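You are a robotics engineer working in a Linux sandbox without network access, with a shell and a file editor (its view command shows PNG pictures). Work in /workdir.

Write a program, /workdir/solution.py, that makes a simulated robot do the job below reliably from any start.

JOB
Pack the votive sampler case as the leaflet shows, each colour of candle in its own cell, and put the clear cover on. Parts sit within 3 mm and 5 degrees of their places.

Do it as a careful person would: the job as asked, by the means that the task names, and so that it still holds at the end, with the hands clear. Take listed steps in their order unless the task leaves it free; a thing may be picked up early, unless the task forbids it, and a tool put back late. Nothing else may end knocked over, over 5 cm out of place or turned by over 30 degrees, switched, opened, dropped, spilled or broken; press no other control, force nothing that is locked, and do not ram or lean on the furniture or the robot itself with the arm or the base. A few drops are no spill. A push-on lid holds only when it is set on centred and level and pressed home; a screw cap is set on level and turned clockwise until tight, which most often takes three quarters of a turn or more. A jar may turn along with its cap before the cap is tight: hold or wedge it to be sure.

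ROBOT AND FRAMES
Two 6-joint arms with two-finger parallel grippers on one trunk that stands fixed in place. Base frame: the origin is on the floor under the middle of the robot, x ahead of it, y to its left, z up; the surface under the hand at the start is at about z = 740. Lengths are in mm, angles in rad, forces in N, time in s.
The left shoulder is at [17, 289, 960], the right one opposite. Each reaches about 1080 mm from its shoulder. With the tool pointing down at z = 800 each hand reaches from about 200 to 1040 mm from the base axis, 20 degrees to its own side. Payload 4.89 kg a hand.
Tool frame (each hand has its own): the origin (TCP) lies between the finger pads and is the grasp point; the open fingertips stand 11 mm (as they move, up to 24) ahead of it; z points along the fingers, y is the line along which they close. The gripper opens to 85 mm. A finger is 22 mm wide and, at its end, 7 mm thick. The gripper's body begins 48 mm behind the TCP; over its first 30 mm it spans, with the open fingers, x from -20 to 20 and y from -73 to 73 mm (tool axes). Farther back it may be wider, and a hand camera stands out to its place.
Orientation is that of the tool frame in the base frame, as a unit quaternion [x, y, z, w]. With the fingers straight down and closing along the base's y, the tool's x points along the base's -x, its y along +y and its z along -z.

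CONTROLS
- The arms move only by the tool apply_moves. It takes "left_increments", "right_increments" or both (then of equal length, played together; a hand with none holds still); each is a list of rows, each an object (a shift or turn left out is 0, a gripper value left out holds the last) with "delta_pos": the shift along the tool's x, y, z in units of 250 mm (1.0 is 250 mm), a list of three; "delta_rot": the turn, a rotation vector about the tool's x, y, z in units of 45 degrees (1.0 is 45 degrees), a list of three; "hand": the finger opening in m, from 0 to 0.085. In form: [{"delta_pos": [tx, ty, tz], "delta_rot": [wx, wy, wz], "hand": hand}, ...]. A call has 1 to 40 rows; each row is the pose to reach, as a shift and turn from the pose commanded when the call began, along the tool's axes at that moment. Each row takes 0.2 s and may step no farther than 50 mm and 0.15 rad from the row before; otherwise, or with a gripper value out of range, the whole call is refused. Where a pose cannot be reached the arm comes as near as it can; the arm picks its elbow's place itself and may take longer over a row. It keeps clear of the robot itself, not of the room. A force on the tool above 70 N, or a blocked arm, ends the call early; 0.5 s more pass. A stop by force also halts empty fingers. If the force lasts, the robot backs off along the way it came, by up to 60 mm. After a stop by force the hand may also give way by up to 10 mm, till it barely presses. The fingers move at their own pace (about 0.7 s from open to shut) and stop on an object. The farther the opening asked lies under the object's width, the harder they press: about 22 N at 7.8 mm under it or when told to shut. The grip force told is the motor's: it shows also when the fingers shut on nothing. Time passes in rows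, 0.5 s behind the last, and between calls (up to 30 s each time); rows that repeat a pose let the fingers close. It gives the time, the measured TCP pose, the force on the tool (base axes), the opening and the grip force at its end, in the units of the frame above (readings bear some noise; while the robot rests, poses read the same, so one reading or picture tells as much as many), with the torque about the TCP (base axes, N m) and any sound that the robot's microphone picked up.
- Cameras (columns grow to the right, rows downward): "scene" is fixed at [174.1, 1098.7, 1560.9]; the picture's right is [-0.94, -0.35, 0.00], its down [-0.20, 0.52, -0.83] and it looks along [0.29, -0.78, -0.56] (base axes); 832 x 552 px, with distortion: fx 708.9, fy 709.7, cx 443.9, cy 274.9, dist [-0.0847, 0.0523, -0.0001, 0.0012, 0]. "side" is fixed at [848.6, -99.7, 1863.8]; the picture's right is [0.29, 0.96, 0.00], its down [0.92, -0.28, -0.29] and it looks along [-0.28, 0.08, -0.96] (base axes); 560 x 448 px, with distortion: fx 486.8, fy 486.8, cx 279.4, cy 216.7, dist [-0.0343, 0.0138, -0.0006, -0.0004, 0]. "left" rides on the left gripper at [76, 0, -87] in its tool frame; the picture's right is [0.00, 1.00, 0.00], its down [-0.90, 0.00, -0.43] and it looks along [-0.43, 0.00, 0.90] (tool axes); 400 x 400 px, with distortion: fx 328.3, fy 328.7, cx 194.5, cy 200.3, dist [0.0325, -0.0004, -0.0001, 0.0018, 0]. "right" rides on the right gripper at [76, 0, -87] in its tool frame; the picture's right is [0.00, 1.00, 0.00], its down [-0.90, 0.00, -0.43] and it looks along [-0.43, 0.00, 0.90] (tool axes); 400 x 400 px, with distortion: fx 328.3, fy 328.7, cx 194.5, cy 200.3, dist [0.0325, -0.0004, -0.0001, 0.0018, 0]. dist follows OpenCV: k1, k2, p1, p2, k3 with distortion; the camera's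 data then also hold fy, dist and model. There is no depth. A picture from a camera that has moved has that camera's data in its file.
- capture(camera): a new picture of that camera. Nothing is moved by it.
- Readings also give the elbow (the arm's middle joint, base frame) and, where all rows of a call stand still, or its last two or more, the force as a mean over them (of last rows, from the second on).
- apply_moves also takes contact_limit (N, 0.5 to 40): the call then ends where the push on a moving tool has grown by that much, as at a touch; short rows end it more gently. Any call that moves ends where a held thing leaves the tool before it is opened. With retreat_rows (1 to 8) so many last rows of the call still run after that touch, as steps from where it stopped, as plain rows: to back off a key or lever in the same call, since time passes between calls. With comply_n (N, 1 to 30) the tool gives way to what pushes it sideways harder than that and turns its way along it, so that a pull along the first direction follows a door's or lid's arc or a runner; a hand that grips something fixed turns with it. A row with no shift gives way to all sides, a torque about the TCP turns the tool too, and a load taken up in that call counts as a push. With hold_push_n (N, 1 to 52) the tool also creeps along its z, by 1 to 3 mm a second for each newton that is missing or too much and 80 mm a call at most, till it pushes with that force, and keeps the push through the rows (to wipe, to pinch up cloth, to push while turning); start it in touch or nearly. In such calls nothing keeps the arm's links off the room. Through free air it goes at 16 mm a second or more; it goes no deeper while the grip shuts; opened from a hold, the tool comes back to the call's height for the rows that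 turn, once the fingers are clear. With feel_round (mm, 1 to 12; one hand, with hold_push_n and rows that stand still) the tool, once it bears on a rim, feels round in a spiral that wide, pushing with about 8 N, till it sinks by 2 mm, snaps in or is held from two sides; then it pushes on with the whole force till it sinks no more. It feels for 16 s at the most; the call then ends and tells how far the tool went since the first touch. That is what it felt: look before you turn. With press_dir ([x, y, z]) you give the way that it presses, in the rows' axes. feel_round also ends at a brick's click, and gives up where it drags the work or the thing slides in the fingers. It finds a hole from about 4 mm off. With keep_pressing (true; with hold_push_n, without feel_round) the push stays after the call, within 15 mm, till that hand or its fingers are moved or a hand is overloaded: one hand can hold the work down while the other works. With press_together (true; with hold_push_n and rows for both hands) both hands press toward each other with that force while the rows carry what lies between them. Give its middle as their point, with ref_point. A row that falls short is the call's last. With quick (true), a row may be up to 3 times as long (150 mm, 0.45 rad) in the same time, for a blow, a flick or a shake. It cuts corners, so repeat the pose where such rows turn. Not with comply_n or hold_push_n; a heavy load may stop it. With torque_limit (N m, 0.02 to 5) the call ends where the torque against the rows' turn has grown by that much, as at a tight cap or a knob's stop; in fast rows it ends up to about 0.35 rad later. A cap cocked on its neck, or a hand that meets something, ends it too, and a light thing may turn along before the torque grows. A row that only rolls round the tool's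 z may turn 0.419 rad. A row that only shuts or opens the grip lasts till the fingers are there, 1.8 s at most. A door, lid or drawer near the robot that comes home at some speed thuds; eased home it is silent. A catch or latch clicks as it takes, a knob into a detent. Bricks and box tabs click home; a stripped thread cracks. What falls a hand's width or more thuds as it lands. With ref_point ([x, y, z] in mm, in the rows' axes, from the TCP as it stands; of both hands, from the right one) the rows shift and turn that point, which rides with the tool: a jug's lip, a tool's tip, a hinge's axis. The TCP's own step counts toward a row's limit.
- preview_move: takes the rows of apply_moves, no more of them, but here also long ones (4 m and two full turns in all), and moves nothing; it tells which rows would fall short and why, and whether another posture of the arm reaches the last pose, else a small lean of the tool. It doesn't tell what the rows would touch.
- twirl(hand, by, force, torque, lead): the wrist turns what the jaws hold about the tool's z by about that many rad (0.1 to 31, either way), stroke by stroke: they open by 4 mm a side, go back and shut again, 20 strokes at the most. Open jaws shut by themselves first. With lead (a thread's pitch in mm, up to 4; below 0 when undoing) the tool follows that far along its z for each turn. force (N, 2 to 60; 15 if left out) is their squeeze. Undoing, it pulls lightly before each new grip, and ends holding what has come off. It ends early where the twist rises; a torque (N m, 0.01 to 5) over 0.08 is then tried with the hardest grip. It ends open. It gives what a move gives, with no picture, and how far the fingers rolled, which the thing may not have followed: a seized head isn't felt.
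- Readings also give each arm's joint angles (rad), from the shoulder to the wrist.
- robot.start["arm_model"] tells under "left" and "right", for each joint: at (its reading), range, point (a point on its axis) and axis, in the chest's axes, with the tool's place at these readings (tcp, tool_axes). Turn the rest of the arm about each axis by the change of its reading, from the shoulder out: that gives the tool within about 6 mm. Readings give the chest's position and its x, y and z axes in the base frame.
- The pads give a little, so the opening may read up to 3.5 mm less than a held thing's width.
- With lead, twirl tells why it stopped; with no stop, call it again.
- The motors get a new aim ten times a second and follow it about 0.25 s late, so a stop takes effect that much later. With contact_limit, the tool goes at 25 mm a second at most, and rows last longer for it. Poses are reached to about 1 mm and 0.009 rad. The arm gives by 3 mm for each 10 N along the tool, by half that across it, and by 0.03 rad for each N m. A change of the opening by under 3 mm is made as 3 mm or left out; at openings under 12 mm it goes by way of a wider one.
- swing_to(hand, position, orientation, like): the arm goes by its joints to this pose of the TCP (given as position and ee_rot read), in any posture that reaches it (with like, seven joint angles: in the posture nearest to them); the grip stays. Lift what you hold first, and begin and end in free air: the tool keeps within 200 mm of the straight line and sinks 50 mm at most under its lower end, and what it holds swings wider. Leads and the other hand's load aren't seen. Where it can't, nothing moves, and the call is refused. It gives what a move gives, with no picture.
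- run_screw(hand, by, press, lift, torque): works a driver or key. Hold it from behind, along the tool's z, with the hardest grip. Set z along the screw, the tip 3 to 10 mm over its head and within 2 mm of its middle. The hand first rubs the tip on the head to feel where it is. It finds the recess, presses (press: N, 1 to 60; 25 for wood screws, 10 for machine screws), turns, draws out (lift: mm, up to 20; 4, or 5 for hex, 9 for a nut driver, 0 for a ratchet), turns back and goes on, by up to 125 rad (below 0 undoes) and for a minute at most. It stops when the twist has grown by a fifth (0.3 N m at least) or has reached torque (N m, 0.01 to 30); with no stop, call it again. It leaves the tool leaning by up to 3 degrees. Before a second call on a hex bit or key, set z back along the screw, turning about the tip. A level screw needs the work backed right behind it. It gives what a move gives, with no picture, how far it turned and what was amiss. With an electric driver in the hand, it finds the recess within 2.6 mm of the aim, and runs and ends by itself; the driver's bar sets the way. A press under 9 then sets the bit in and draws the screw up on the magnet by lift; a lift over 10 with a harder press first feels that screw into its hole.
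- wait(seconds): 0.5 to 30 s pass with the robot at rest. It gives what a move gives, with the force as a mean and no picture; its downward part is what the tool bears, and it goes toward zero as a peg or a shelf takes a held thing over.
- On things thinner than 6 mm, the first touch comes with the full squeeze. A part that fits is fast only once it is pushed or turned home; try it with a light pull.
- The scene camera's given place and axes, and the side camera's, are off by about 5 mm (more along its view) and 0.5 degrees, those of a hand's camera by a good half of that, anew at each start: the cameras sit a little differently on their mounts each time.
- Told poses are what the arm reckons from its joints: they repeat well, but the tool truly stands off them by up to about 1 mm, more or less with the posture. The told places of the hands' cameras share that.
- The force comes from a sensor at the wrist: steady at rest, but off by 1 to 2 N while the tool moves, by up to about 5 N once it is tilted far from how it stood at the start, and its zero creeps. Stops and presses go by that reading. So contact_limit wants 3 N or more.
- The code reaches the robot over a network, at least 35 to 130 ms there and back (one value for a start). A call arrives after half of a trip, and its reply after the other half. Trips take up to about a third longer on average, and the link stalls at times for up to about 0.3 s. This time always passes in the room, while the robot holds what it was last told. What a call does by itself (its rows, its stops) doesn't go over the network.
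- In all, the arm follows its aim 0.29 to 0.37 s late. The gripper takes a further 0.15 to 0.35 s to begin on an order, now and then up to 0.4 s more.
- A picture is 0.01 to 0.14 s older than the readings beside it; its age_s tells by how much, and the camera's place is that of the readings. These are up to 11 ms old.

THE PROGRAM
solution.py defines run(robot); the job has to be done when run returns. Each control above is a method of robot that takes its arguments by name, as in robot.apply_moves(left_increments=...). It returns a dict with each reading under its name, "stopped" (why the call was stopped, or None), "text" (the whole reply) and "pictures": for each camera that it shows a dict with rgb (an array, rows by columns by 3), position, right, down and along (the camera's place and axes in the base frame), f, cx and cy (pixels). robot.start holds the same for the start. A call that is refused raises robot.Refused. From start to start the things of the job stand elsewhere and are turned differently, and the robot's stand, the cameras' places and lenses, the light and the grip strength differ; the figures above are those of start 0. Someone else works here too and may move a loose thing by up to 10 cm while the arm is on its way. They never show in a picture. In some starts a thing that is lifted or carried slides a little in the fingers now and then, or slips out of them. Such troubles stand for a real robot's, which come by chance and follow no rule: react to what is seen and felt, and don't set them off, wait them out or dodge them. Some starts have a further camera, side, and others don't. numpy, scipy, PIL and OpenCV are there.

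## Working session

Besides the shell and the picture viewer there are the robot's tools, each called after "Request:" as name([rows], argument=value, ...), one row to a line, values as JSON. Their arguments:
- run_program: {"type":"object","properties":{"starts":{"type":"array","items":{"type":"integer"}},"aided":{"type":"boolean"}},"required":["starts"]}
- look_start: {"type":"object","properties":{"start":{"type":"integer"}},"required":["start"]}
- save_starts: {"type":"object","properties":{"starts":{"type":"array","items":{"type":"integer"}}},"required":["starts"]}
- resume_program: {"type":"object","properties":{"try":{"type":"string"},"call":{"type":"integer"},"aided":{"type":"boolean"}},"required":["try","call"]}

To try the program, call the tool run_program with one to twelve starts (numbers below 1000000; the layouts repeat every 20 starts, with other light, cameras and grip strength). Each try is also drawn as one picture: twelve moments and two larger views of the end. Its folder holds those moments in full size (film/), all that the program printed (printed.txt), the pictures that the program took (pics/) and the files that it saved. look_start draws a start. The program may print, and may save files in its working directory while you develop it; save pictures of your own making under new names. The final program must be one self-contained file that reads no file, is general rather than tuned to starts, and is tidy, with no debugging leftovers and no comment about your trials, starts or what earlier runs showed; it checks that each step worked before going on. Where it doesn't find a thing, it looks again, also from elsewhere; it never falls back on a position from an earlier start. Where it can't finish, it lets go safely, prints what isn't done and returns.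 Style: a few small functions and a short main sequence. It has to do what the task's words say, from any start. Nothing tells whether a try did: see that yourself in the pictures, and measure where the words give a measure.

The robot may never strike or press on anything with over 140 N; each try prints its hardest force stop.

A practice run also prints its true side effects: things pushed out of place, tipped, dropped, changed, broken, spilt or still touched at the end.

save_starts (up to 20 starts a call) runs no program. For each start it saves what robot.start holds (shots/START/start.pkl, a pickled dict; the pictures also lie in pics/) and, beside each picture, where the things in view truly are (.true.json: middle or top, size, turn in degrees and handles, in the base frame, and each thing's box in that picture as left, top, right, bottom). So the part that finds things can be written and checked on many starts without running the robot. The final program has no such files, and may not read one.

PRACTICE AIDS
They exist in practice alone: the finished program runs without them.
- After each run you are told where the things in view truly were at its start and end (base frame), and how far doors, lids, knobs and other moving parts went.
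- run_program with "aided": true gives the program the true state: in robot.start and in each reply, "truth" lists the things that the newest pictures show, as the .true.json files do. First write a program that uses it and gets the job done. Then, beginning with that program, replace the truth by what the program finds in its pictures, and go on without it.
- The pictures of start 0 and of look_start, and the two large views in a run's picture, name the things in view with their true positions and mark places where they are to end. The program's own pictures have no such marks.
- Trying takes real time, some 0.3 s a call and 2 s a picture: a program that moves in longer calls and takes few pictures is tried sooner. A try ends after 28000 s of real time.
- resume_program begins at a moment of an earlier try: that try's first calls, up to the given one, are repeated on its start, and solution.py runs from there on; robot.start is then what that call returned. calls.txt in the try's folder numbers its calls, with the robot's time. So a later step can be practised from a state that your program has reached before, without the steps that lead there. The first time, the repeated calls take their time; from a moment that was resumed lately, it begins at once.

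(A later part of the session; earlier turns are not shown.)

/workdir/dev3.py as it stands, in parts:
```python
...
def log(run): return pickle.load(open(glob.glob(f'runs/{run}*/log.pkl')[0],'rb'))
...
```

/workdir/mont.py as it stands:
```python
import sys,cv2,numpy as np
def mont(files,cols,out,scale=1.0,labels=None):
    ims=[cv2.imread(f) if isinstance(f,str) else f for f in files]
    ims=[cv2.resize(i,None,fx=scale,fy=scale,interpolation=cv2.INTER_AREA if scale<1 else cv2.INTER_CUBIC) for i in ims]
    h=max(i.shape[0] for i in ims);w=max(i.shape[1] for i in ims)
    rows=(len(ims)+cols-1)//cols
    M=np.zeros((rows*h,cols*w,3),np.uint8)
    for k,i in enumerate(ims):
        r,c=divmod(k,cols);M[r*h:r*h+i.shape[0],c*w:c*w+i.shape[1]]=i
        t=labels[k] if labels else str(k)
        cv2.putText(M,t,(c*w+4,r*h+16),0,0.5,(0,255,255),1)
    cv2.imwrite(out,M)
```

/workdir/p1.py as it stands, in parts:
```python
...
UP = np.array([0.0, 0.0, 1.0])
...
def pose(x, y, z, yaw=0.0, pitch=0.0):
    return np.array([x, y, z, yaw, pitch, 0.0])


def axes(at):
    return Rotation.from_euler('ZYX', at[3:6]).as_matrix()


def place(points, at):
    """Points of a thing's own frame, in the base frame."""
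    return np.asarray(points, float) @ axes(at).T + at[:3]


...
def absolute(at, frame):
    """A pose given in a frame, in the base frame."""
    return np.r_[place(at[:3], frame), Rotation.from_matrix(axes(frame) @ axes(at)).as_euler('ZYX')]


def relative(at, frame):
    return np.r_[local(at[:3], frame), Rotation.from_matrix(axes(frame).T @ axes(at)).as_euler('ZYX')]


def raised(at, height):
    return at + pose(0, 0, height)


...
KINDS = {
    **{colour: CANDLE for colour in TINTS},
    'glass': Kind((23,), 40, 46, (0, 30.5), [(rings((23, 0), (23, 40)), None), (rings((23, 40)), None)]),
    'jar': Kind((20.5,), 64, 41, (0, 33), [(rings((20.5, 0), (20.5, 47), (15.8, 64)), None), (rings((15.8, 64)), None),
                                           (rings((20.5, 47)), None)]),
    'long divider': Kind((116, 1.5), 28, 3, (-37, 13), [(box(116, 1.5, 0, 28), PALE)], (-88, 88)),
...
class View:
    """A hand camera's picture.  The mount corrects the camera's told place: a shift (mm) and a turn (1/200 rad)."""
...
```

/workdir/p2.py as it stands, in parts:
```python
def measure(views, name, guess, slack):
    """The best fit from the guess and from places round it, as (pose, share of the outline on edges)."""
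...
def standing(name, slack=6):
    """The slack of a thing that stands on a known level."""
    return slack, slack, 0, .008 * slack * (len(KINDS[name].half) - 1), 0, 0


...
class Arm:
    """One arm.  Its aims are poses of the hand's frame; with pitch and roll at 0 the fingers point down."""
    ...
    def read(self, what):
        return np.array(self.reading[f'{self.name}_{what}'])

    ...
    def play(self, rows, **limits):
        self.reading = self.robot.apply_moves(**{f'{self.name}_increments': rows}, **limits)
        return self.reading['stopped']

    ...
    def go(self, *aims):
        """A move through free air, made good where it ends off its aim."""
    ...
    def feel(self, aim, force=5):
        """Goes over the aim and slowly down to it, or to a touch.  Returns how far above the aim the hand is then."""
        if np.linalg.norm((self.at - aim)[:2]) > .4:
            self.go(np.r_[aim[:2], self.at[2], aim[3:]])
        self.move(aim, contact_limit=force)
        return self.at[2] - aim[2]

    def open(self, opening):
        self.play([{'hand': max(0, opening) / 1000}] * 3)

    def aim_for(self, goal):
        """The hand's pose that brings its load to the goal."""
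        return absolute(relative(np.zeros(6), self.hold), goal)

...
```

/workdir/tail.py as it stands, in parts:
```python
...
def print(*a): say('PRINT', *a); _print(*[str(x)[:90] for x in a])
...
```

```bash
cd /workdir && for d in runs/011* runs/012* runs/013*; do f=$d/trace.txt; [ -f $f ] || f=$d/printed.txt; grep -B4 "!! STOP" $f | grep -E "STOP|picked|#[0-9]+ " | grep -B1 STOP | cut -c1-260 | sed "s|^|${d:9}: |"; done
```

```text
start40:  138 c79     #23 case (608.8 -26.3 740.0 | -90.1 0.0 0.0) q0.65 d[-0.5 -0.1  0.  -0.   0. ] err [-0.7 -0.2  0. ] tilt 0
start40:  143 c81  !! STOP ['pack', 'insert', 'feel'] stopped in row 8 (left hand): the force on the tool changed by as much as was asked; the commanded pose now lies on the row's line, as far along as the tool got [] (609.2 11.0 782.8 | -90.1 0.4 0.1) 2.9
start40: --
start40:  199 c114    #28 case (608.9 -26.6 740.0 | -90.0 0.0 0.0) q0.84 d[-0.4 -0.6  0.   0.1  0. ] err [-0.1  0.4  0. ] tilt 0
start40:  204 c117 !! STOP ['pack', 'insert', 'feel'] stopped in row 6 (left hand): the force on the tool changed by as much as was asked; the commanded pose now lies on the row's line, as far along as the tool got [] (630.7 32.9 793.5 | -0.1 0.0 0.0) 2.9
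start40: --
start40:  256 c147    #33 case (608.1 -24.9 740.0 | -90.8 0.0 0.0) q0.53 d[-1.7 -1.1  0.  -0.7  0. ] err [-0.9  1.1  0. ] tilt 0
start40:  262 c150 !! STOP ['pack', 'insert', 'feel'] stopped in row 7 (left hand): the force on the tool changed by as much as was asked; the commanded pose now lies on the row's line, as far along as the tool got [] (630.1 -25.0 781.9 | -1.0 -0.2 -0.5) 2.9
start40: --
start40:  315 c180    #38 case (609.2 -25.6 740.0 | -90.5 0.0 0.0) q0.83 d[ 0.6  0.9  0.  -0.   0. ] err [ 1.2 -0.6  0. ] tilt 0
start40:  318 c182 !! STOP ['pack', 'insert', 'feel'] stopped in row 4 (left hand): the force on the tool changed by as much as was asked; the commanded pose now lies on the row's line, as far along as the tool got [] (629.2 -84.4 809.4 | -0.6 -0.0 -0.1) 2.9
start40:  329 c188 !! STOP ['pack', 'seated', 'press_home', 'feel'] stopped in row 6 (left hand): the force on the tool changed by as much as was asked; the commanded pose now lies on the row's line, as far along as the tool got [] (578.9 -85.6 812.8 | -0.6 -0.2 -0.2) 
start40: --
start40:  372 c213    #43 case (610.2 -25.2 740.0 | -90.4 0.0 0.0) q0.84 d[0.2 1.1 0.  0.1 0. ] err [ 1.2 -0.1  0. ] tilt 0
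start40:  375 c215 !! STOP ['pack', 'insert', 'feel'] stopped in row 4 (right hand): the force on the tool changed by as much as was asked; the commanded pose now lies on the row's line, as far along as the tool got [] (633.4 -85.1 810.2 | -0.1 0.0 0.0) 2.9
start40: --
start40:  381 c220    #45 case (609.8 -24.9 740.0 | -90.5 0.0 0.0) q0.67 d[-0.1  0.8  0.  -0.   0. ] err [0.8 0.2 0. ] tilt 0
start40:  385 c222 !! STOP ['pack', 'insert', 'feel'] stopped in row 7 (right hand): the force on the tool changed by as much as was asked; the commanded pose now lies on the row's line, as far along as the tool got [] (633.1 -84.4 782.3 | -0.6 0.1 -0.0) 2.9
start40: --
start40:  441 c254    #50 case (608.7 -25.0 740.0 | -90.3 0.0 0.0) q0.75 d[-0.1 -0.4  0.   0.   0. ] err [-0.2 -0.2  0. ] tilt 0
start40:  446 c256 !! STOP ['pack', 'insert', 'feel'] stopped in row 7 (left hand): the force on the tool changed by as much as was asked; the commanded pose now lies on the row's line, as far along as the tool got [] (639.7 60.9 797.1 | -45.4 -0.4 -0.1) 44.9
start40: --
start40:  485 c280    #55 case (608.7 -24.4 740.0 | -90.4 0.0 0.0) q0.60 d[-0.3 -0.6  0.  -0.   0. ] err [0.2 0.7 0. ] tilt 0
start40:  490 c282 !! STOP ['pack', 'insert', 'feel'] stopped in row 8 (right hand): the force on the tool changed by as much as was asked; the commanded pose now lies on the row's line, as far along as the tool got [] (632.0 -1.7 799.1 | 44.5 -6.3 0.3) 46.1
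start40: --
start40:  508 c293    #58 glass (634.9 1.7 745.0 | -15.5 0.0 0.0) q0.66 d[ 0.2 -0.   0.   0.   0. ] err [-0.  -0.3  0. ] tilt 0
start40:  511 c295 !! STOP ['pack', 'pick', 'feel'] stopped in row 5 (left hand): the force on the tool changed by as much as was asked; the commanded pose now lies on the row's line, as far along as the tool got [] (634.9 2.7 802.7 | -15.5 0.0 0.0) 65.5
start40: --
start40:  613 c357    #74 case (608.7 -24.4 740.0 | -90.5 0.0 0.0) q0.82 d[-0.3 -0.4  0.  -0.2  0. ] err [-0.6  0.2  0. ] tilt 0
start40:  616 c359 !! STOP ['pack', 'insert', 'feel'] stopped in row 2 (left hand): the force on the tool changed by as much as was asked; the commanded pose now lies on the row's line, as far along as the tool got [] (639.5 2.8 836.8 | -45.5 -0.2 0.1) 44.4
start40: --
start40:  624 c366    #76 case (608.7 -24.5 740.0 | -90.5 0.0 0.0) q0.83 d[-0.1  0.1  0.   0.1  0. ] err [-0.5  0.1  0. ] tilt 0
start40:  627 c368 !! STOP ['pack', 'insert', 'feel'] stopped in row 2 (left hand): the force on the tool changed by as much as was asked; the commanded pose now lies on the row's line, as far along as the tool got [] (640.4 3.0 837.7 | -45.1 -3.7 -0.2) 44.4
start40: --
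start40:  629 c370    #77 case (608.6 -24.5 740.0 | -90.6 0.0 0.0) q0.85 d[-0.1 -0.1  0.  -0.   0. ] err [-0.7  0.1  0. ] tilt 0
start40:  633 c372 !! STOP ['pack', 'insert', 'feel'] stopped in row 7 (left hand): the force on the tool changed by as much as was asked; the commanded pose now lies on the row's line, as far along as the tool got [] (641.2 2.8 837.5 | -45.6 -3.6 -0.1) 44.4
start40: --
start40:  633 c373    #78 case (608.3 -24.3 740.0 | -90.6 0.0 0.0) q0.79 d[-0.2 -0.3  0.  -0.1  0. ] err [-1.  0.  0.] tilt 0
start40:  636 c375 !! STOP ['pack', 'insert', 'feel'] stopped in row 2 (left hand): the force on the tool changed by as much as was asked; the commanded pose now lies on the row's line, as far along as the tool got [] (640.1 3.3 837.7 | -45.6 -3.6 -0.1) 44.4
start40: --
start40:  637 c377    #79 case (608.6 -24.7 740.0 | -90.6 0.0 0.0) q0.85 d[0.5 0.3 0.  0.  0. ] err [-0.5 -0.1  0. ] tilt 0
start40:  643 c380 !! STOP ['pack', 'insert', 'feel'] stopped in row 7 (left hand): the force on the tool changed by as much as was asked; the commanded pose now lies on the row's line, as far along as the tool got [] (640.5 3.7 837.5 | -45.6 -3.6 -0.1) 44.4
start40: --
start40:  643 c381    #80 case (608.4 -24.5 740.0 | -90.5 0.0 0.0) q0.81 d[-0.2 -0.2  0.   0.1  0. ] err [-0.8 -0.1  0. ] tilt 0
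start40:  646 c383 !! STOP ['pack', 'insert', 'feel'] stopped in row 2 (left hand): the force on the tool changed by as much as was asked; the commanded pose now lies on the row's line, as far along as the tool got [] (640.8 3.0 837.4 | -45.6 -3.6 -0.1) 44.4
start40:  657 c388 !! STOP ['recover', 'set_down', 'feel'] stopped in row 10 (left hand): the force on the tool changed by as much as was asked; the commanded pose now lies on the row's line, as far along as the tool got [] (606.9 212.0 791.9 | -14.7 -3.6 -0.2) 44.4
start40: --
start40:  754 c448    #96 case (608.4 -24.3 740.0 | -90.5 0.0 0.0) q0.60 d[-0.6 -0.5  0.  -0.2  0. ] err [-1.   0.1  0. ] tilt 0
start40:  757 c450 !! STOP ['pack', 'insert', 'feel'] stopped in row 2 (left hand): the force on the tool changed by as much as was asked; the commanded pose now lies on the row's line, as far along as the tool got [] (631.9 12.1 838.1 | -45.6 -6.8 0.0) 44.4
start40: --
start40:  764 c456    #98 case (608.5 -24.3 740.0 | -90.4 0.0 0.0) q0.54 d[-0.1 -0.3  0.   0.1  0. ] err [-0.8  0.1  0. ] tilt 0
start40:  769 c459 !! STOP ['pack', 'insert', 'feel'] stopped in row 2 (left hand): the force on the tool changed by as much as was asked; the commanded pose now lies on the row's line, as far along as the tool got [] (632.3 11.9 837.8 | -45.3 -6.4 0.1) 44.4
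start40: --
start40:  775 c464    #100 case (608.3 -24.5 740.0 | -90.5 0.0 0.0) q0.62 d[-0.  -0.5  0.   0.2  0. ] err [-0.9 -0.1  0. ] tilt 0
start40:  779 c467 !! STOP ['pack', 'insert', 'feel'] stopped in row 2 (left hand): the force on the tool changed by as much as was asked; the commanded pose now lies on the row's line, as far along as the tool got [] (632.2 11.9 837.3 | -45.7 -6.4 0.1) 44.4
start40: --
start40:  785 c472    #102 case (608.5 -24.5 740.0 | -90.4 0.0 0.0) q0.59 d[ 0.2 -0.2  0.   0.1  0. ] err [-0.7 -0.   0. ] tilt 0
start40:  789 c474 !! STOP ['pack', 'insert', 'feel'] stopped in row 2 (left hand): the force on the tool changed by as much as was asked; the commanded pose now lies on the row's line, as far along as the tool got [] (632.7 12.1 837.1 | -45.4 -7.0 -0.1) 44.4
start40:  799 c478 !! STOP ['recover', 'set_down', 'feel'] stopped in row 13 (left hand): the force on the tool changed by as much as was asked; the commanded pose now lies on the row's line, as far along as the tool got [] (594.4 215.5 791.9 | -14.4 -6.2 0.1) 44.4
start40: --
start40:  895 c538    #118 case (608.7 -24.6 740.0 | -90.5 0.0 0.0) q0.84 d[-0.3 -0.5  0.  -0.1  0. ] err [-0.5  0.   0. ] tilt 0
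start40:  898 c540 !! STOP ['pack', 'insert', 'feel'] stopped in row 2 (left hand): the force on the tool changed by as much as was asked; the commanded pose now lies on the row's line, as far along as the tool got [] (641.0 2.7 836.9 | -45.5 -3.9 0.2) 46.1
start40: --
start40:  900 c542    #119 case (608.5 -24.5 740.0 | -90.6 0.0 0.0) q0.82 d[-0.1 -0.2  0.  -0.1  0. ] err [-0.7 -0.1  0. ] tilt 0
start40:  905 c545 !! STOP ['pack', 'insert', 'feel'] stopped in row 7 (left hand): the force on the tool changed by as much as was asked; the commanded pose now lies on the row's line, as far along as the tool got [] (641.0 2.9 836.9 | -45.4 -3.7 0.1) 46.1
start40: --
start40:  905 c546    #120 case (608.5 -24.7 740.0 | -90.5 0.0 0.0) q0.82 d[0.1 0.  0.  0.1 0. ] err [-0.6 -0.1  0. ] tilt 0
start40:  908 c548 !! STOP ['pack', 'insert', 'feel'] stopped in row 2 (left hand): the force on the tool changed by as much as was asked; the commanded pose now lies on the row's line, as far along as the tool got [] (641.2 3.0 836.8 | -45.4 -3.7 0.1) 46.1
start40: --
start40:  910 c550    #121 case (608.4 -24.7 740.0 | -90.5 0.0 0.0) q0.89 d[ 0.1 -0.1  0.  -0.   0. ] err [-0.7 -0.3  0. ] tilt 0
start40:  915 c553 !! STOP ['pack', 'insert', 'feel'] stopped in row 7 (left hand): the force on the tool changed by as much as was asked; the commanded pose now lies on the row's line, as far along as the tool got [] (641.5 1.0 836.6 | -45.3 -3.5 -0.0) 46.1
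start40: --
start40:  915 c554    #122 case (608.6 -24.2 740.0 | -90.4 0.0 0.0) q0.81 d[-0.5  0.2  0.   0.1  0. ] err [-0.9  0.3  0. ] tilt 0
start40:  918 c556 !! STOP ['pack', 'insert', 'feel'] stopped in row 2 (left hand): the force on the tool changed by as much as was asked; the commanded pose now lies on the row's line, as far along as the tool got [] (641.7 2.0 836.7 | -45.3 -3.6 -0.1) 46.1
start40: --
start40:  920 c558    #123 case (608.6 -24.5 740.0 | -90.7 0.0 0.0) q0.83 d[ 0.3  0.   0.  -0.3  0. ] err [-0.7  0.1  0. ] tilt 0
start40:  924 c560 !! STOP ['pack', 'insert', 'feel'] stopped in row 7 (left hand): the force on the tool changed by as much as was asked; the commanded pose now lies on the row's line, as far along as the tool got [] (641.0 2.2 836.4 | -45.8 -3.5 -0.1) 46.1
start40: --
start40:  924 c561    #124 case (608.4 -24.4 740.0 | -90.7 0.0 0.0) q0.76 d[-0.1 -0.2  0.  -0.1  0. ] err [-0.8  0.   0. ] tilt 0
start40:  927 c563 !! STOP ['pack', 'insert', 'feel'] stopped in row 2 (left hand): the force on the tool changed by as much as was asked; the commanded pose now lies on the row's line, as far along as the tool got [] (641.2 2.1 836.4 | -45.8 -3.6 -0.1) 46.1
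start40:  937 c567 !! STOP ['recover', 'set_down', 'feel'] stopped in row 11 (left hand): the force on the tool changed by as much as was asked; the commanded pose now lies on the row's line, as far along as the tool got [] (607.1 211.8 791.6 | -14.1 -3.8 0.0) 46.1
start40: --
start40: 1030 c625    #140 case (608.3 -24.3 740.0 | -90.5 0.0 0.0) q0.64 d[-0.5 -0.9  0.  -0.1  0. ] err [-0.9 -0.   0. ] tilt 0
start40: 1033 c627 !! STOP ['pack', 'insert', 'feel'] stopped in row 2 (left hand): the force on the tool changed by as much as was asked; the commanded pose now lies on the row's line, as far along as the tool got [] (631.9 11.5 837.0 | -45.4 -6.6 0.2) 46.1
start40: --
start40: 1040 c633    #142 case (608.5 -24.6 740.0 | -90.4 0.0 0.0) q0.64 d[ 0.2 -0.3  0.   0.1  0. ] err [-0.7 -0.1  0. ] tilt 0
start40: 1043 c635 !! STOP ['pack', 'insert', 'feel'] stopped in row 3 (left hand): the force on the tool changed by as much as was asked; the commanded pose now lies on the row's line, as far along as the tool got [] (633.2 10.3 836.1 | -46.0 -6.6 0.1) 46.1
start40: --
start40: 1050 c641    #144 case (608.5 -24.5 740.0 | -90.5 0.0 0.0) q0.58 d[-0.1 -0.2  0.   0.   0. ] err [-0.8 -0.   0. ] tilt 0
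start40: 1054 c643 !! STOP ['pack', 'insert', 'feel'] stopped in row 2 (left hand): the force on the tool changed by as much as was asked; the commanded pose now lies on the row's line, as far along as the tool got [] (634.0 10.6 836.2 | -45.1 -6.7 0.0) 46.1
start40: --
start40: 1062 c650    #146 case (608.8 -24.5 740.0 | -90.4 0.0 0.0) q0.65 d[-0.1  0.1  0.   0.1  0. ] err [-0.5  0.2  0. ] tilt 0
start40: 1066 c652 !! STOP ['pack', 'insert', 'feel'] stopped in row 3 (left hand): the force on the tool changed by as much as was asked; the commanded pose now lies on the row's line, as far along as the tool got [] (634.8 10.2 836.5 | -45.1 -6.3 -0.1) 46.1
start40: --
start40: 1170 c715    #162 case (608.4 -24.7 740.0 | -90.4 0.0 0.0) q0.70 d[-0.2 -0.8  0.  -0.   0. ] err [-0.6 -0.2  0. ] tilt 0
start40: 1173 c717 !! STOP ['pack', 'insert', 'feel'] stopped in row 2 (left hand): the force on the tool changed by as much as was asked; the commanded pose now lies on the row's line, as far along as the tool got [] (633.3 9.7 837.4 | -45.4 -3.2 -0.3) 44.9
start40: --
start40: 1182 c724    #164 case (608.5 -24.5 740.0 | -90.4 0.0 0.0) q0.74 d[-0.2 -0.2  0.   0.2  0. ] err [-0.7  0.   0. ] tilt 0
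start40: 1185 c726 !! STOP ['pack', 'insert', 'feel'] stopped in row 2 (left hand): the force on the tool changed by as much as was asked; the commanded pose now lies on the row's line, as far along as the tool got [] (634.6 9.1 837.0 | -45.4 -2.9 0.1) 44.9
start40: --
start40: 1191 c731    #166 case (608.4 -24.5 740.0 | -90.4 0.0 0.0) q0.71 d[ 0.  -0.   0.   0.2  0. ] err [-0.8 -0.   0. ] tilt 0
start40: 1195 c734 !! STOP ['pack', 'insert', 'feel'] stopped in row 2 (left hand): the force on the tool changed by as much as was asked; the commanded pose now lies on the row's line, as far along as the tool got [] (634.5 9.3 836.6 | -45.5 -3.2 -0.2) 44.9
start40: --
start40: 1201 c739    #168 case (608.5 -24.6 740.0 | -90.4 0.0 0.0) q0.81 d[ 0.3 -0.3  0.   0.2  0. ] err [-0.6 -0.1  0. ] tilt 0
start40: 1204 c741 !! STOP ['pack', 'insert', 'feel'] stopped in row 2 (left hand): the force on the tool changed by as much as was asked; the commanded pose now lies on the row's line, as far along as the tool got [] (635.2 8.9 836.9 | -45.5 -2.8 0.3) 44.9
start40: --
start40: 1309 c804    #184 case (608.3 -24.2 740.0 | -90.6 0.0 0.0) q0.59 d[-0.7 -0.8  0.  -0.2  0. ] err [-1.   0.1  0. ] tilt 0
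start40: 1312 c806 !! STOP ['pack', 'insert', 'feel'] stopped in row 2 (left hand): the force on the tool changed by as much as was asked; the commanded pose now lies on the row's line, as far along as the tool got [] (631.5 12.4 838.6 | -45.7 -6.7 0.2) 44.9
start40: --
start40: 1319 c812    #186 case (608.6 -24.4 740.0 | -90.5 0.0 0.0) q0.62 d[-0.4 -0.3  0.  -0.1  0. ] err [-0.7  0.1  0. ] tilt 0
start40: 1322 c814 !! STOP ['pack', 'insert', 'feel'] stopped in row 2 (left hand): the force on the tool changed by as much as was asked; the commanded pose now lies on the row's line, as far along as the tool got [] (632.2 12.1 837.9 | -45.9 -6.8 -0.1) 44.9
start40: --
start40: 1328 c819    #188 case (608.5 -24.4 740.0 | -90.6 0.0 0.0) q0.61 d[-0.4 -0.8  0.  -0.4  0. ] err [-0.8  0.1  0. ] tilt 0
start40: 1331 c821 !! STOP ['pack', 'insert', 'feel'] stopped in row 2 (left hand): the force on the tool changed by as much as was asked; the commanded pose now lies on the row's line, as far along as the tool got [] (632.6 12.0 837.2 | -45.7 -7.0 -0.0) 44.4
start40: --
start40: 1337 c826    #190 case (608.5 -24.5 740.0 | -90.6 0.0 0.0) q0.60 d[-0.3 -0.4  0.  -0.1  0. ] err [-0.7 -0.   0. ] tilt 0
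start40: 1340 c828 !! STOP ['pack', 'insert', 'feel'] stopped in row 2 (left hand): the force on the tool changed by as much as was asked; the commanded pose now lies on the row's line, as far along as the tool got [] (632.7 11.0 836.9 | -45.2 -6.9 0.0) 44.4
start40: --
start40: 1444 c889    #206 case (608.6 -24.6 740.0 | -90.5 0.0 0.0) q0.84 d[-0.4 -0.5  0.  -0.1  0. ] err [-0.6  0.   0. ] tilt 0
start40: 1447 c891 !! STOP ['pack', 'insert', 'feel'] stopped in row 2 (left hand): the force on the tool changed by as much as was asked; the commanded pose now lies on the row's line, as far along as the tool got [] (639.1 3.4 836.3 | -45.5 0.0 0.0) 44.4
start40: --
start40: 1456 c898    #208 case (608.6 -24.7 740.0 | -90.6 0.0 0.0) q0.79 d[-0.2  0.   0.  -0.   0. ] err [-0.5 -0.1  0. ] tilt 0
start40: 1460 c901 !! STOP ['pack', 'insert', 'feel'] stopped in row 2 (left hand): the force on the tool changed by as much as was asked; the commanded pose now lies on the row's line, as far along as the tool got [] (638.2 2.4 836.5 | -45.5 0.0 0.0) 44.4
start40: --
start40: 1466 c906    #210 case (608.7 -24.3 740.0 | -90.7 0.0 0.0) q0.80 d[-0.4  0.1  0.  -0.   0. ] err [-0.7  0.3  0. ] tilt 0
start40: 1470 c909 !! STOP ['pack', 'insert', 'feel'] stopped in row 2 (left hand): the force on the tool changed by as much as was asked; the commanded pose now lies on the row's line, as far along as the tool got [] (640.9 4.1 836.8 | -45.9 -3.7 0.1) 44.4
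start40: --
start40: 1472 c911    #211 case (608.7 -24.7 740.0 | -90.6 0.0 0.0) q0.82 d[0.4 0.  0.  0.  0. ] err [-0.4 -0.   0. ] tilt 0
start40: 1476 c913 !! STOP ['pack', 'insert', 'feel'] stopped in row 7 (left hand): the force on the tool changed by as much as was asked; the commanded pose now lies on the row's line, as far along as the tool got [] (640.3 3.6 836.7 | -45.8 -3.6 0.0) 44.4
start40: --
start40: 1476 c914    #212 case (608.7 -24.4 740.0 | -90.5 0.0 0.0) q0.84 d[-0.3  0.1  0.   0.1  0. ] err [-0.6  0.2  0. ] tilt 0
start40: 1479 c916 !! STOP ['pack', 'insert', 'feel'] stopped in row 2 (left hand): the force on the tool changed by as much as was asked; the commanded pose now lies on the row's line, as far along as the tool got [] (640.4 3.3 836.5 | -45.7 -3.7 0.2) 44.4
start40: 1489 c920 !! STOP ['recover', 'set_down', 'feel'] stopped in row 10 (left hand): the force on the tool changed by as much as was asked; the commanded pose now lies on the row's line, as far along as the tool got [] (606.0 211.2 791.6 | -14.1 -3.3 -0.2) 44.4
start40: --
start40: 1581 c977    #227 case (609.3 -24.8 740.0 | -90.4 0.0 0.0) q0.90 d[-0.6  0.2  0.   0.1  0. ] err [0.1 0.3 0. ] tilt 0
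start40: 1586 c979 !! STOP ['pack', 'insert', 'feel'] stopped in row 7 (left hand): the force on the tool changed by as much as was asked; the commanded pose now lies on the row's line, as far along as the tool got [] (642.7 0.9 836.8 | -45.3 1.2 0.2) 44.4
start40: --
start40: 1586 c980    #228 case (608.7 -24.5 740.0 | -90.6 0.0 0.0) q0.86 d[-0.3 -0.6  0.  -0.2  0. ] err [-0.6  0.1  0. ] tilt 0
start40: 1588 c982 !! STOP ['pack', 'insert', 'feel'] stopped in row 2 (left hand): the force on the tool changed by as much as was asked; the commanded pose now lies on the row's line, as far along as the tool got [] (642.1 1.8 836.7 | -45.3 1.2 0.2) 44.4
start40: --
start40: 1590 c984    #229 case (608.9 -24.6 740.0 | -90.7 0.0 0.0) q0.87 d[ 0.1  0.2  0.  -0.1  0. ] err [-0.3  0.2  0. ] tilt 0
start40: 1596 c987 !! STOP ['pack', 'insert', 'feel'] stopped in row 7 (left hand): the force on the tool changed by as much as was asked; the commanded pose now lies on the row's line, as far along as the tool got [] (642.3 1.8 837.0 | -45.8 1.1 -0.1) 44.4
start40: --
start40: 1596 c988    #230 case (608.5 -24.3 740.0 | -90.6 0.0 0.0) q0.82 d[-0.3 -0.4  0.   0.1  0. ] err [-0.8  0.1  0. ] tilt 0
start40: 1599 c990 !! STOP ['pack', 'insert', 'feel'] stopped in row 2 (left hand): the force on the tool changed by as much as was asked; the commanded pose now lies on the row's line, as far along as the tool got [] (642.5 1.7 837.0 | -45.8 1.1 -0.1) 44.4
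start40: --
start40: 1600 c992    #231 case (608.6 -24.5 740.0 | -90.7 0.0 0.0) q0.88 d[ 0.2  0.1  0.  -0.   0. ] err [-0.6  0.1  0. ] tilt 0
start40: 1604 c994 !! STOP ['pack', 'insert', 'feel'] stopped in row 7 (left hand): the force on the tool changed by as much as was asked; the commanded pose now lies on the row's line, as far along as the tool got [] (642.7 1.4 836.9 | -45.5 1.1 0.2) 44.4
start40: --
start40: 1604 c995    #232 case (608.8 -24.6 740.0 | -90.6 0.0 0.0) q0.88 d[0.  0.1 0.  0.1 0. ] err [-0.5  0.1  0. ] tilt 0
start40: 1607 c997 !! STOP ['pack', 'insert', 'feel'] stopped in row 2 (left hand): the force on the tool changed by as much as was asked; the commanded pose now lies on the row's line, as far along as the tool got [] (642.7 1.4 836.8 | -45.5 1.1 0.0) 44.4
start40: --
start40: 1609 c999    #233 case (608.8 -24.6 740.0 | -90.6 0.0 0.0) q0.91 d[ 0.  0.  0. -0.  0.] err [-0.4  0.1  0. ] tilt 0
start40: 1613 c1001 !! STOP ['pack', 'insert', 'feel'] stopped in row 7 (left hand): the force on the tool changed by as much as was asked; the commanded pose now lies on the row's line, as far along as the tool got [] (642.5 2.1 836.7 | -45.5 1.0 0.1) 44.4
start40: --
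start40: 1613 c1002    #234 case (608.8 -24.4 740.0 | -90.6 0.0 0.0) q0.87 d[-0.2  0.   0.  -0.   0. ] err [-0.6  0.3  0. ] tilt 0
start40: 1616 c1004 !! STOP ['pack', 'insert', 'feel'] stopped in row 2 (left hand): the force on the tool changed by as much as was asked; the commanded pose now lies on the row's line, as far along as the tool got [] (641.8 2.0 836.7 | -45.5 1.1 0.2) 44.4
start40: 1626 c1008 !! STOP ['recover', 'set_down', 'feel'] stopped in row 12 (left hand): the force on the tool changed by as much as was asked; the commanded pose now lies on the row's line, as far along as the tool got [] (608.4 211.6 791.7 | -14.5 1.3 0.1) 44.4
start40: --
start40: 1720 c1066    #250 case (608.3 -24.5 740.0 | -90.7 0.0 0.0) q0.64 d[-0.3 -0.8  0.  -0.3  0. ] err [-0.9 -0.1  0. ] tilt 0
start40: 1724 c1068 !! STOP ['pack', 'insert', 'feel'] stopped in row 2 (left hand): the force on the tool changed by as much as was asked; the commanded pose now lies on the row's line, as far along as the tool got [] (631.4 12.8 837.9 | -45.8 -7.8 -0.1) 44.4
start40: --
start40: 1729 c1073    #252 case (608.7 -24.5 740.0 | -90.5 0.0 0.0) q0.64 d[ 0.  -0.1  0.   0.   0. ] err [-0.6  0.2  0. ] tilt 0
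start40: 1733 c1075 !! STOP ['pack', 'insert', 'feel'] stopped in row 2 (left hand): the force on the tool changed by as much as was asked; the commanded pose now lies on the row's line, as far along as the tool got [] (631.7 12.8 837.7 | -45.1 -8.4 -0.2) 44.4
start40: --
start40: 1738 c1080    #254 case (608.8 -24.3 740.0 | -90.6 0.0 0.0) q0.58 d[-0.6  0.1  0.  -0.1  0. ] err [-0.7  0.4  0. ] tilt 0
start40: 1742 c1082 !! STOP ['pack', 'insert', 'feel'] stopped in row 2 (left hand): the force on the tool changed by as much as was asked; the commanded pose now lies on the row's line, as far along as the tool got [] (631.8 12.1 837.3 | -45.6 -7.6 -0.1) 44.4
start40: --
start40: 1749 c1088    #256 case (608.5 -24.0 740.0 | -90.7 0.0 0.0) q0.59 d[-0.5 -0.1  0.  -0.2  0. ] err [-1.   0.3  0. ] tilt 0
start40: 1752 c1090 !! STOP ['pack', 'insert', 'feel'] stopped in row 2 (left hand): the force on the tool changed by as much as was asked; the commanded pose now lies on the row's line, as far along as the tool got [] (632.2 12.4 837.2 | -45.7 -8.1 -0.1) 44.4
start47:  508 c318    #64 glass (501.8 483.8 740.0 | 30.0 0.0 0.0) q0.94 d[ 0.2 -0.1  0.   0.   0. ] err [-0.2 -0.1  0. ] tilt 0
start47:  514 c322 !! STOP ['pack', 'pick'] stopped in row 5 (left hand): the held thing left the tool; the commanded pose is now the measured one [] (501.9 484.5 867.5 | 29.9 -0.3 -0.3) 36.0
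start43:  166 c104    #25 short divider (837.9 270.1 746.0 | -78.8 0.0 0.0) q0.98 d[-0.1  0.2  0.  -0.   0. ] err [ 0.9 -0.3  0. ] tilt 0
start43:  173 c108 !! STOP ['pack', 'pick'] stopped in row 5 (left hand): the held thing left the tool; the commanded pose is now the measured one [] (841.3 248.8 858.0 | -78.9 0.1 -0.2) 0.0
start45:  532 c323    #61 glass (478.9 341.8 740.0 | 15.0 0.0 0.0) q0.86 d[ 0.1 -0.2  0.   0.   0. ] err [-0.1 -0.2  0. ] tilt 0
start45:  540 c328 !! STOP ['pack', 'pick'] stopped in row 5 (left hand): the held thing left the tool; the commanded pose is now the measured one [] (478.8 341.9 866.9 | 14.8 -0.2 -0.0) 34.6
start49:  210 c125 picked short divider left (829.9 191.6 858.6 | -91.5 -0.1 -0.4) 2.9
start49:  212 c126 !! STOP ['pack', 'insert'] stopped in row 4 (left hand): the held thing left the tool; the commanded pose is now the measured one [] (788.8 173.9 937.0 | -88.9 -0.2 -0.1) 0.0
start49: --
start49:  417 c254 picked glass left (526.6 226.9 867.0 | 0.3 -0.1 0.3) 44.8
start49:  419 c255 !! STOP ['pack', 'insert'] stopped in row 4 (left hand): the held thing left the tool; the commanded pose is now the measured one ['heard: thud'] (538.2 170.1 938.8 | -11.5 0.3 0.2) 36.0
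start50:  227 c141    #31 short divider (778.4 269.7 746.0 | 90.2 0.0 0.0) q0.98 d[-0.5 -0.2  0.   0.   0. ] err [-0.3 -0.4  0. ] tilt 0
start50:  235 c146 !! STOP ['pack', 'pick'] stopped in row 4 (left hand): the held thing left the tool; the commanded pose is now the measured one [] (778.2 291.4 857.4 | 90.2 0.0 -0.2) 0.0
start50: --
start50:  973 c614 picked cover right (781.3 -4.7 913.7 | 85.9 -0.0 -0.2) 13.7
start50:  975 c615 !! STOP ['pack', 'insert'] stopped in row 8 (right hand): the held thing left the tool; the commanded pose is now the measured one [] (655.1 4.2 940.0 | 41.0 0.3 0.2) 4.3
start51:  604 c394    #61 short divider (681.0 217.1 746.0 | 83.3 0.0 0.0) q1.00 d[-0.2 -0.   0.   0.   0. ] err [-0.8 -1.1  0. ] tilt 0
start51:  610 c397 !! STOP ['pack', 'pick'] stopped in row 5 (left hand): the held thing left the tool; the commanded pose is now the measured one [] (682.9 238.3 858.5 | 83.5 0.1 0.1) 0.0
```

```bash
cd /workdir && ls shots | head -3; ls start0 start0/pics; python3 -c "
import json;d=json.load(open('start0/pics/000_scene.json'));print(d)"; grep -n -A32 "STOP" runs/013_start50/trace.txt | cut -c1-330 | tail -60
```

```text
0
1
10
start0:
pics

start0/pics:
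000_left.json
000_left.png
000_right.json
000_right.png
000_scene.json
000_scene.png
000_side.json
000_side.png
{'position': [174.1, 1098.7, 1560.9], 'right': [-0.935, -0.3545, 0.0], 'down': [-0.1982, 0.5227, -0.8291], 'along': [0.294, -0.7753, -0.5591], 'f': 708.9, 'cx': 443.9, 'cy': 274.9, 'fy': 709.7, 'dist': [-0.0847, 0.0523, -0.0001, 0.0012, 0], 'model': 'radial', 'age_s': 0.043}
43: 235 c146 !! STOP ['pack', 'pick'] stopped in row 4 (left hand): the held thing left the tool; the commanded pose is now the measured one [] (778.2 291.4 857.4 | 90.2 0.0 -0.2) 0.0
44- 235 c146 PRINT Setback: the left arm stopped: stopped in row 4 (left hand): the held thing left the tool; the commanded pose is now the measured one
45- 292 c188 stock [ 295. -640.    0.] [1093.  614.    0.] [ 899. -103.  740.] [array([-1.2,  1.8,  0.8,  0.9,  0.2, -0.2]), array([ 1.3,  2. , -0.6,  1.2, -0.6,  0.8])] case[495.   1.] long divider[494.   2.] short divider[444.  30.] rack[819. 273.] short divider[819. 337.] short divider[779. 270.] cover[782.  -4.] red[ 449. -4
46- 309 c194    #44 short divider (778.3 269.0 746.0 | 90.2 0.0 0.0) q0.97 d[-1.3  0.3  0.   0.1  0. ] err [ 0.  -0.3  0. ] tilt 0
47- 310 c196    #45 short divider (778.3 268.9 746.0 | 90.3 0.0 0.0) q0.98 d[-0.2  0.1  0.   0.   0. ] err [-0.1 -0.3  0. ] tilt 0
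48- 314 c198    feel -0.3  F[0.2 0.7 0. ]
49- 318 c200 picked short divider left (777.9 290.2 857.4 | 90.2 -0.5 0.2) 2.9
50- 326 c203    #46 short divider (523.3 57.0 909.2 | -117.7 0.7 0.0) q0.84 d[-0.4 -0.4 -0.   0.   0. ] err [-0.9 -0.2  0.2] tilt 1
51- 326 c203    #46 short divider (522.7 55.7 911.6 | -117.7 -2.4 0.0) q0.83 d[ 1.  -0.4  2.4  0.  -3.1] err [-0.2 -0.2  2.6] tilt 1
52- 326 c203    #46 case (495.3 1.8 740.0 | -27.3 0.0 0.0) q0.82 d[0.1 0.4 0.  0.2 0. ] err [-0.9 -0.1  0. ] tilt 0
53- 332 c206    feel 0.3  F[0.  0.3 0.2]
54- 332 c207    #47 short divider (495.3 1.8 787.3 | -117.6 -0.1 0.3) q0.96 d[-0.1  0.2 -0.   0.   0. ] err [-0.9 -0.1 -0.7] tilt 0
55- 332 c207    #47 short divider (494.8 0.8 790.5 | -117.6 -2.5 0.3) q0.94 d[ 1.1  0.2  3.3  0.  -2.4] err [-0.3 -0.1  2.5] tilt 0
56- 332 c207    #47 case (495.4 2.1 740.0 | -27.4 0.0 0.0) q0.82 d[-0.   0.3  0.  -0.1  0. ] err [-1.1 -0.1  0. ] tilt 0
57- 335 c208    feel 4.7 touch F[-0.1  0.6  0.4]
58- 346 c215    feel 5.8 touch F[-0.2  0.3  2. ]
59- 352 c219    feel 5.7 touch F[0.2 0.5 2.3]
60- 354 c220 seated short divider True [ 0.3 -0.6]
61- 364 c224    #48 short divider (817.9 335.9 746.0 | 90.2 0.0 0.0) q0.97 d[-1.4  1.   0.  -0.1  0. ] err [-0.1  0.1  0. ] tilt 0
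62- 367 c227    #49 short divider (818.4 336.1 746.0 | 90.3 0.0 0.0) q1.00 d[ 0.2 -0.5  0.   0.1  0. ] err [ 0.1 -0.4  0. ] tilt 0
63- 370 c229    feel 0.2  F[0.5 0.6 0.7]
64- 374 c231 picked short divider left (818.6 358.1 858.4 | 90.0 0.1 -0.1) 2.9
65- 383 c234    #50 short divider (523.4 57.2 907.3 | -117.3 -0.2 -0.2) q0.89 d[-0.6 -0.2  0.   0.   0. ] err [-1.4 -0.1 -0.7] tilt 0
66- 383 c234    #50 short divider (522.9 56.2 910.4 | -117.3 -2.5 -0.2) q0.83 d[ 0.5 -0.2  3.1  0.  -2.3] err [-0.8 -0.1  2.4] tilt 0
67- 383 c234    #50 case (495.5 1.4 740.0 | -27.2 0.0 0.0) q0.81 d[ 0.4 -0.6  0.   0.2  0. ] err [-0.6  0.3  0. ] tilt 0
68- 388 c237    feel -0.4  F[0.6 0.5 0.3]
69- 388 c238    #51 short divider (548.4 -25.7 786.7 | -117.3 0.2 0.3) q1.00 d[ 0.  -0.1  0.   0.   0. ] err [-1.3 -0.4 -0.3] tilt 0
70- 388 c238    #51 short divider (547.8 -26.7 790.4 | -117.3 -2.1 0.3) q0.96 d[ 1.2 -0.1  3.8  0.  -2.3] err [-0.7 -0.4  3.4] tilt 0
71- 388 c238    #51 case (495.7 1.5 740.0 | -27.2 0.0 0.0) q0.86 d[0.1 0.2 0.  0.  0. ] err [-0.8  0.4  0. ] tilt 0
72- 390 c239    feel 29.1 touch F[ 0.3  0.2 -0.6]
73- 403 c247    feel 5.8 touch F[0.  0.6 1.7]
74- 408 c250    feel 5.9 touch F[-0.1  0.2  1.3]
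75- 411 c252 seated short divider True [-0.2 -0.8]
--
296: 975 c615 !! STOP ['pack', 'insert'] stopped in row 8 (right hand): the held thing left the tool; the commanded pose is now the measured one [] (655.1 4.2 940.0 | 41.0 0.3 0.2) 4.3
297- 975 c615 PRINT Setback: the right arm stopped: stopped in row 8 (right hand): the held thing left the tool; the commanded pose is now the measured one
298-1026 c653 stock [ 295. -640.    0.] [1096.  563.    0.] [ 902. -103.  740.] [array([-1.2,  1.8,  0.8,  0.9,  0.2, -0.2]), array([ 1.3,  2. , -0.6,  1.2, -0.6,  0.8])] case[496.   1.] long divider[495.   2.] short divider[444.  30.] short divider[548. -26.] short divider[496.   2.] red[430.  68.] orange[483.  41.] yellow[536.
299-1035 c657    #143 cover (706.0 1.2 740.0 | 77.7 0.0 0.0) q0.74 d[8.7 6.1 0.  1.6 0. ]
300-1038 c660    #144 cover (703.6 1.0 740.0 | 75.1 0.0 0.0) q0.44 d[-0.7  2.4  0.  -2.6  0. ]
301-1038 c660 PRINT Setback: the cover is not where it was
302-1088 c698 stock [ 295. -640.    0.] [1093.  563.    0.] [ 899. -103.  740.] [array([-1.2,  1.8,  0.8,  0.9,  0.2, -0.2]), array([ 1.3,  2. , -0.6,  1.2, -0.6,  0.8])] case[496.   1.] long divider[495.   2.] short divider[445.  30.] short divider[548. -26.] short divider[496.   2.] red[430.  68.] orange[483.  40.] yellow[536.
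303-1098 c702    #157 cover (704.0 -6.2 740.0 | 76.5 0.0 0.0) q0.64 d[ 1.6  6.7  0.  -0.1  0. ]
304-1099 c704    #158 cover (706.3 1.5 740.0 | 75.8 0.0 0.0) q0.52 d[ 7.9 -0.4  0.  -0.7  0. ]
305-1099 c704 PRINT Setback: the cover has moved
306-1099 c704 PRINT Not packed: cover
307-1099 c704 END cpu 29
```

```bash
cd /workdir && cat > e1.py <<'E'

np.set_printoptions(precision=2, suppress=True, linewidth=200)
def ease(self, aim, out):
    step, rest = np.zeros(3), None
    for k in range(24):
        self.play([{'delta_pos': list(step @ self.tool / 250)}] * 5)
        rest = self.read('mean force') if rest is None else rest
        push = self.read('mean force') - rest
        out.append((self.at[2] - aim[2], push @ axes(aim)))
        if self.at[2] < aim[2] + 10: break
        step = np.clip((push - np.clip(push, -.4, .4)) * (.8, .8, 1.2), -1, (1, 1, 2)) - 1.5 * UP
    return self.at[2] - aim[2]

def tru(robot, name):
    r = robot.capture(camera='left'); t = r['truth']; t = t['things'] if isinstance(t, dict) else t
    c = next(x for x in t if x['name'] == 'sampler case')
    d = max((x for x in t if x['name'] == name), key=lambda x: x['centre'][2])
    return c, d, r

def run(robot):
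    arm = Arm(robot, 'left'); out = open('exp.txt', 'w')
    arm.reading = robot.wait(seconds=.5)
    LONG = arm.at[0] < 520
    name = 'long divider' if LONG else 'short divider'
    arm.mount = MOUNT
    case = pose(537.79, -33.65, 740, np.radians(-1.466))
    arm.hold = np.array([36.9, .35, -36.85, 0, 0, 0]) if LONG else np.array([-21.6, 0, -36.75, 0, 0, 0])
    seat = pose(0, 0, 5) if LONG else pose(0, 0, 5, -np.pi / 2)
    wall = pose(0, 60, 34) if LONG else pose(-119, 0, 34, -np.pi / 2)
    for dx, dy in [(0, 0), (1.2, 0), (-1.2, 0), (0, 1.2), (0, -1.2), (1.8, 1), (-1.8, -1), (1.2, -1.5), (-1.2, 1.5), (0, 0)]:
        g = arm.aim_for(absolute(wall, case))
        arm.go(raised(arm.at, 840 - arm.at[2]), raised(g, 20))
        h = arm.feel(raised(g, -10), 12) - 10
        arm.hold[2] -= h
        arm.go(raised(arm.at, 13), raised(arm.aim_for(absolute(seat, case)), 42))
        c, d, r = tru(robot, name)
        v = View(r['pictures']['left'], arm.mount, arm.at, arm.read('opening'))
        at, q = measure([v], name, absolute(arm.hold, arm.at), (2, 1, 0, 0, 0, 0))
        arm.hold = relative(at, arm.at) * (1, 1, 1, 0, 0, 0)
        v.blocked.append(place(KINDS[name].outlines[0][0], at))
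        case, qc = measure([v], 'case', case, standing('case', 2))
        g = arm.aim_for(absolute(pose(dx, dy, 0), absolute(seat, case)))
        arm.go(raised(g, 31))
        off = relative(arm.at, g); tr = []
        left = ease(arm, g, tr)
        c2, d2, r = tru(robot, name)
        print('off', (off[:2] + (dx, dy)).round(1), 'wall %.1f' % h, 'hold', arm.hold[:3].round(1), 'tilt', d['tilt'], 'dz %.1f' % (d['centre'][2] - 14 - at[2]), 'q %.2f %.2f' % (q, qc), 'left %.0f' % left, 'n', len(tr), 'tilt', d2['tilt'], 'moved', (relative(arm.at, g)[:2] + (dx, dy)).round(1), file=out)
        print('      ', ' '.join('%.0f:%.1f/%.1f/%.1f' % (z, *f) for z, f in tr if np.abs(f).max() > .7), file=out)
    out.close()
E
python3 - <<'E'
from dev3 import *
l=log('013_start56'); open('e1.py','a').write('MOUNT = np.array(%r)\n'%l[23]['mount'].tolist())
E
cat p1.py p2.py e1.py > solution.py
```

```text
(no output)
```

Request:
resume_program(try="013_start56", call=73, aided=true)

```text
start 56: the program ran to its end; ended at 550 s after 269 calls; force stops 0; side effects: divider0 is still touched; picture: runs/016_start56/film.png
truly, at the start (base frame, mm): sampler case middle [538.0, -34.0, 757.0], turned -1.0 degrees; long divider middle [809.0, 320.0, 760.0], turned -90.0 degrees; short divider middle [769.0, 386.0, 760.0], turned -90.0 degrees; short divider middle [769.0, 254.0, 760.0], turned -90.0 degrees; short divider middle [729.0, 320.0, 760.0], turned -90.0 degrees; votive glass middle [527.0, 209.0, 760.0], turned 46.0 degrees; votive candle middle [700.0, -283.0, 767.0], turned -81.0 degrees; votive glass middle [598.0, 317.0, 760.0], turned -107.0 degrees; votive candle middle [550.0, -424.0, 767.0], turned -87.0 degrees; votive glass middle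 [613.0, 196.0, 760.0], turned 14.0 degrees; votive candle middle [464.0, -178.0, 767.0], turned -47.0 degrees; votive glass middle [423.0, 206.0, 760.0], turned -56.0 degrees; votive candle middle [597.0, -347.0, 767.0], turned 133.0 degrees; votive glass middle [550.0, 432.0, 760.0], turned 36.0 degrees; votive candle middle [487.0, 134.0, 767.0], turned 162.0 degrees; votive glass middle [981.0, 283.0, 760.0], turned -61.0 degrees
truly, at the end (base frame, mm): sampler case middle [538.0, -34.0, 757.0], turned -2.0 degrees; long divider middle [539.0, -34.0, 767.0], turned -2.0 degrees; short divider middle [770.0, 386.0, 760.0], turned -90.0 degrees; short divider middle [769.0, 254.0, 760.0], turned -90.0 degrees; short divider middle [730.0, 320.0, 760.0], turned -90.0 degrees; votive glass middle [527.0, 209.0, 760.0], turned 46.0 degrees; votive candle middle [700.0, -283.0, 767.0], turned -81.0 degrees; votive glass middle [598.0, 317.0, 760.0], turned -107.0 degrees; votive candle middle [550.0, -424.0, 767.0], turned -87.0 degrees; votive glass middle [613.0, 196.0, 760.0], turned 14.0 degrees; votive candle middle [464.0, -178.0, 767.0], turned -47.0 degrees; votive glass middle [423.0, 206.0, 760.0], turned -56.0 degrees; votive candle middle [597.0, -347.0, 767.0], turned 133.0 degrees; votive glass middle [550.0, 432.0, 760.0], turned 36.0 degrees; votive candle middle [487.0, 134.0, 767.0], turned 162.0 degrees; votive glass middle [981.0, 283.0, 760.0], turned -61.0 degrees
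```

Request:
resume_program(try="013_start56", call=207, aided=true)

```text
start 56: the program ran to its end; ended at 791 s after 277 calls; force stops 0; side effects: divider3 is still touched; picture: runs/017_start56/film.png
truly, at the start (base frame, mm): sampler case middle [538.0, -34.0, 757.0], turned -1.0 degrees; long divider middle [809.0, 320.0, 760.0], turned -90.0 degrees; short divider middle [769.0, 386.0, 760.0], turned -90.0 degrees; short divider middle [769.0, 254.0, 760.0], turned -90.0 degrees; short divider middle [729.0, 320.0, 760.0], turned -90.0 degrees; votive glass middle [527.0, 209.0, 760.0], turned 46.0 degrees; votive candle middle [700.0, -283.0, 767.0], turned -81.0 degrees; votive glass middle [598.0, 317.0, 760.0], turned -107.0 degrees; votive candle middle [550.0, -424.0, 767.0], turned -87.0 degrees; votive glass middle [613.0, 196.0, 760.0], turned 14.0 degrees; votive candle middle [464.0, -178.0, 767.0], turned -47.0 degrees; votive glass middle [423.0, 206.0, 760.0], turned -56.0 degrees; votive candle middle [597.0, -347.0, 767.0], turned 133.0 degrees; votive glass middle [550.0, 432.0, 760.0], turned 36.0 degrees; votive candle middle [487.0, 134.0, 767.0], turned 162.0 degrees; votive glass middle [981.0, 283.0, 760.0], turned -61.0 degrees
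truly, at the end (base frame, mm): sampler case middle [538.0, -35.0, 757.0], turned -1.0 degrees; long divider middle [538.0, -35.0, 759.0], turned -1.0 degrees; short divider middle [769.0, 386.0, 760.0], turned -90.0 degrees; short divider middle [478.0, -34.0, 759.0], turned 89.0 degrees; short divider middle [538.0, -35.0, 769.0], turned 89.0 degrees; votive glass middle [527.0, 209.0, 760.0], turned 46.0 degrees; votive candle middle [700.0, -283.0, 767.0], turned -81.0 degrees; votive glass middle [598.0, 317.0, 760.0], turned -107.0 degrees; votive candle middle [550.0, -424.0, 767.0], turned -87.0 degrees; votive glass middle [613.0, 196.0, 760.0], turned 14.0 degrees; votive candle middle [464.0, -178.0, 767.0], turned -47.0 degrees; votive glass middle [423.0, 206.0, 760.0], turned -56.0 degrees; votive candle middle [597.0, -347.0, 767.0], turned 133.0 degrees; votive glass middle [550.0, 432.0, 760.0], turned 36.0 degrees; votive candle middle [487.0, 134.0, 767.0], turned 162.0 degrees; votive glass middle [981.0, 283.0, 760.0], turned -61.0 degrees
```

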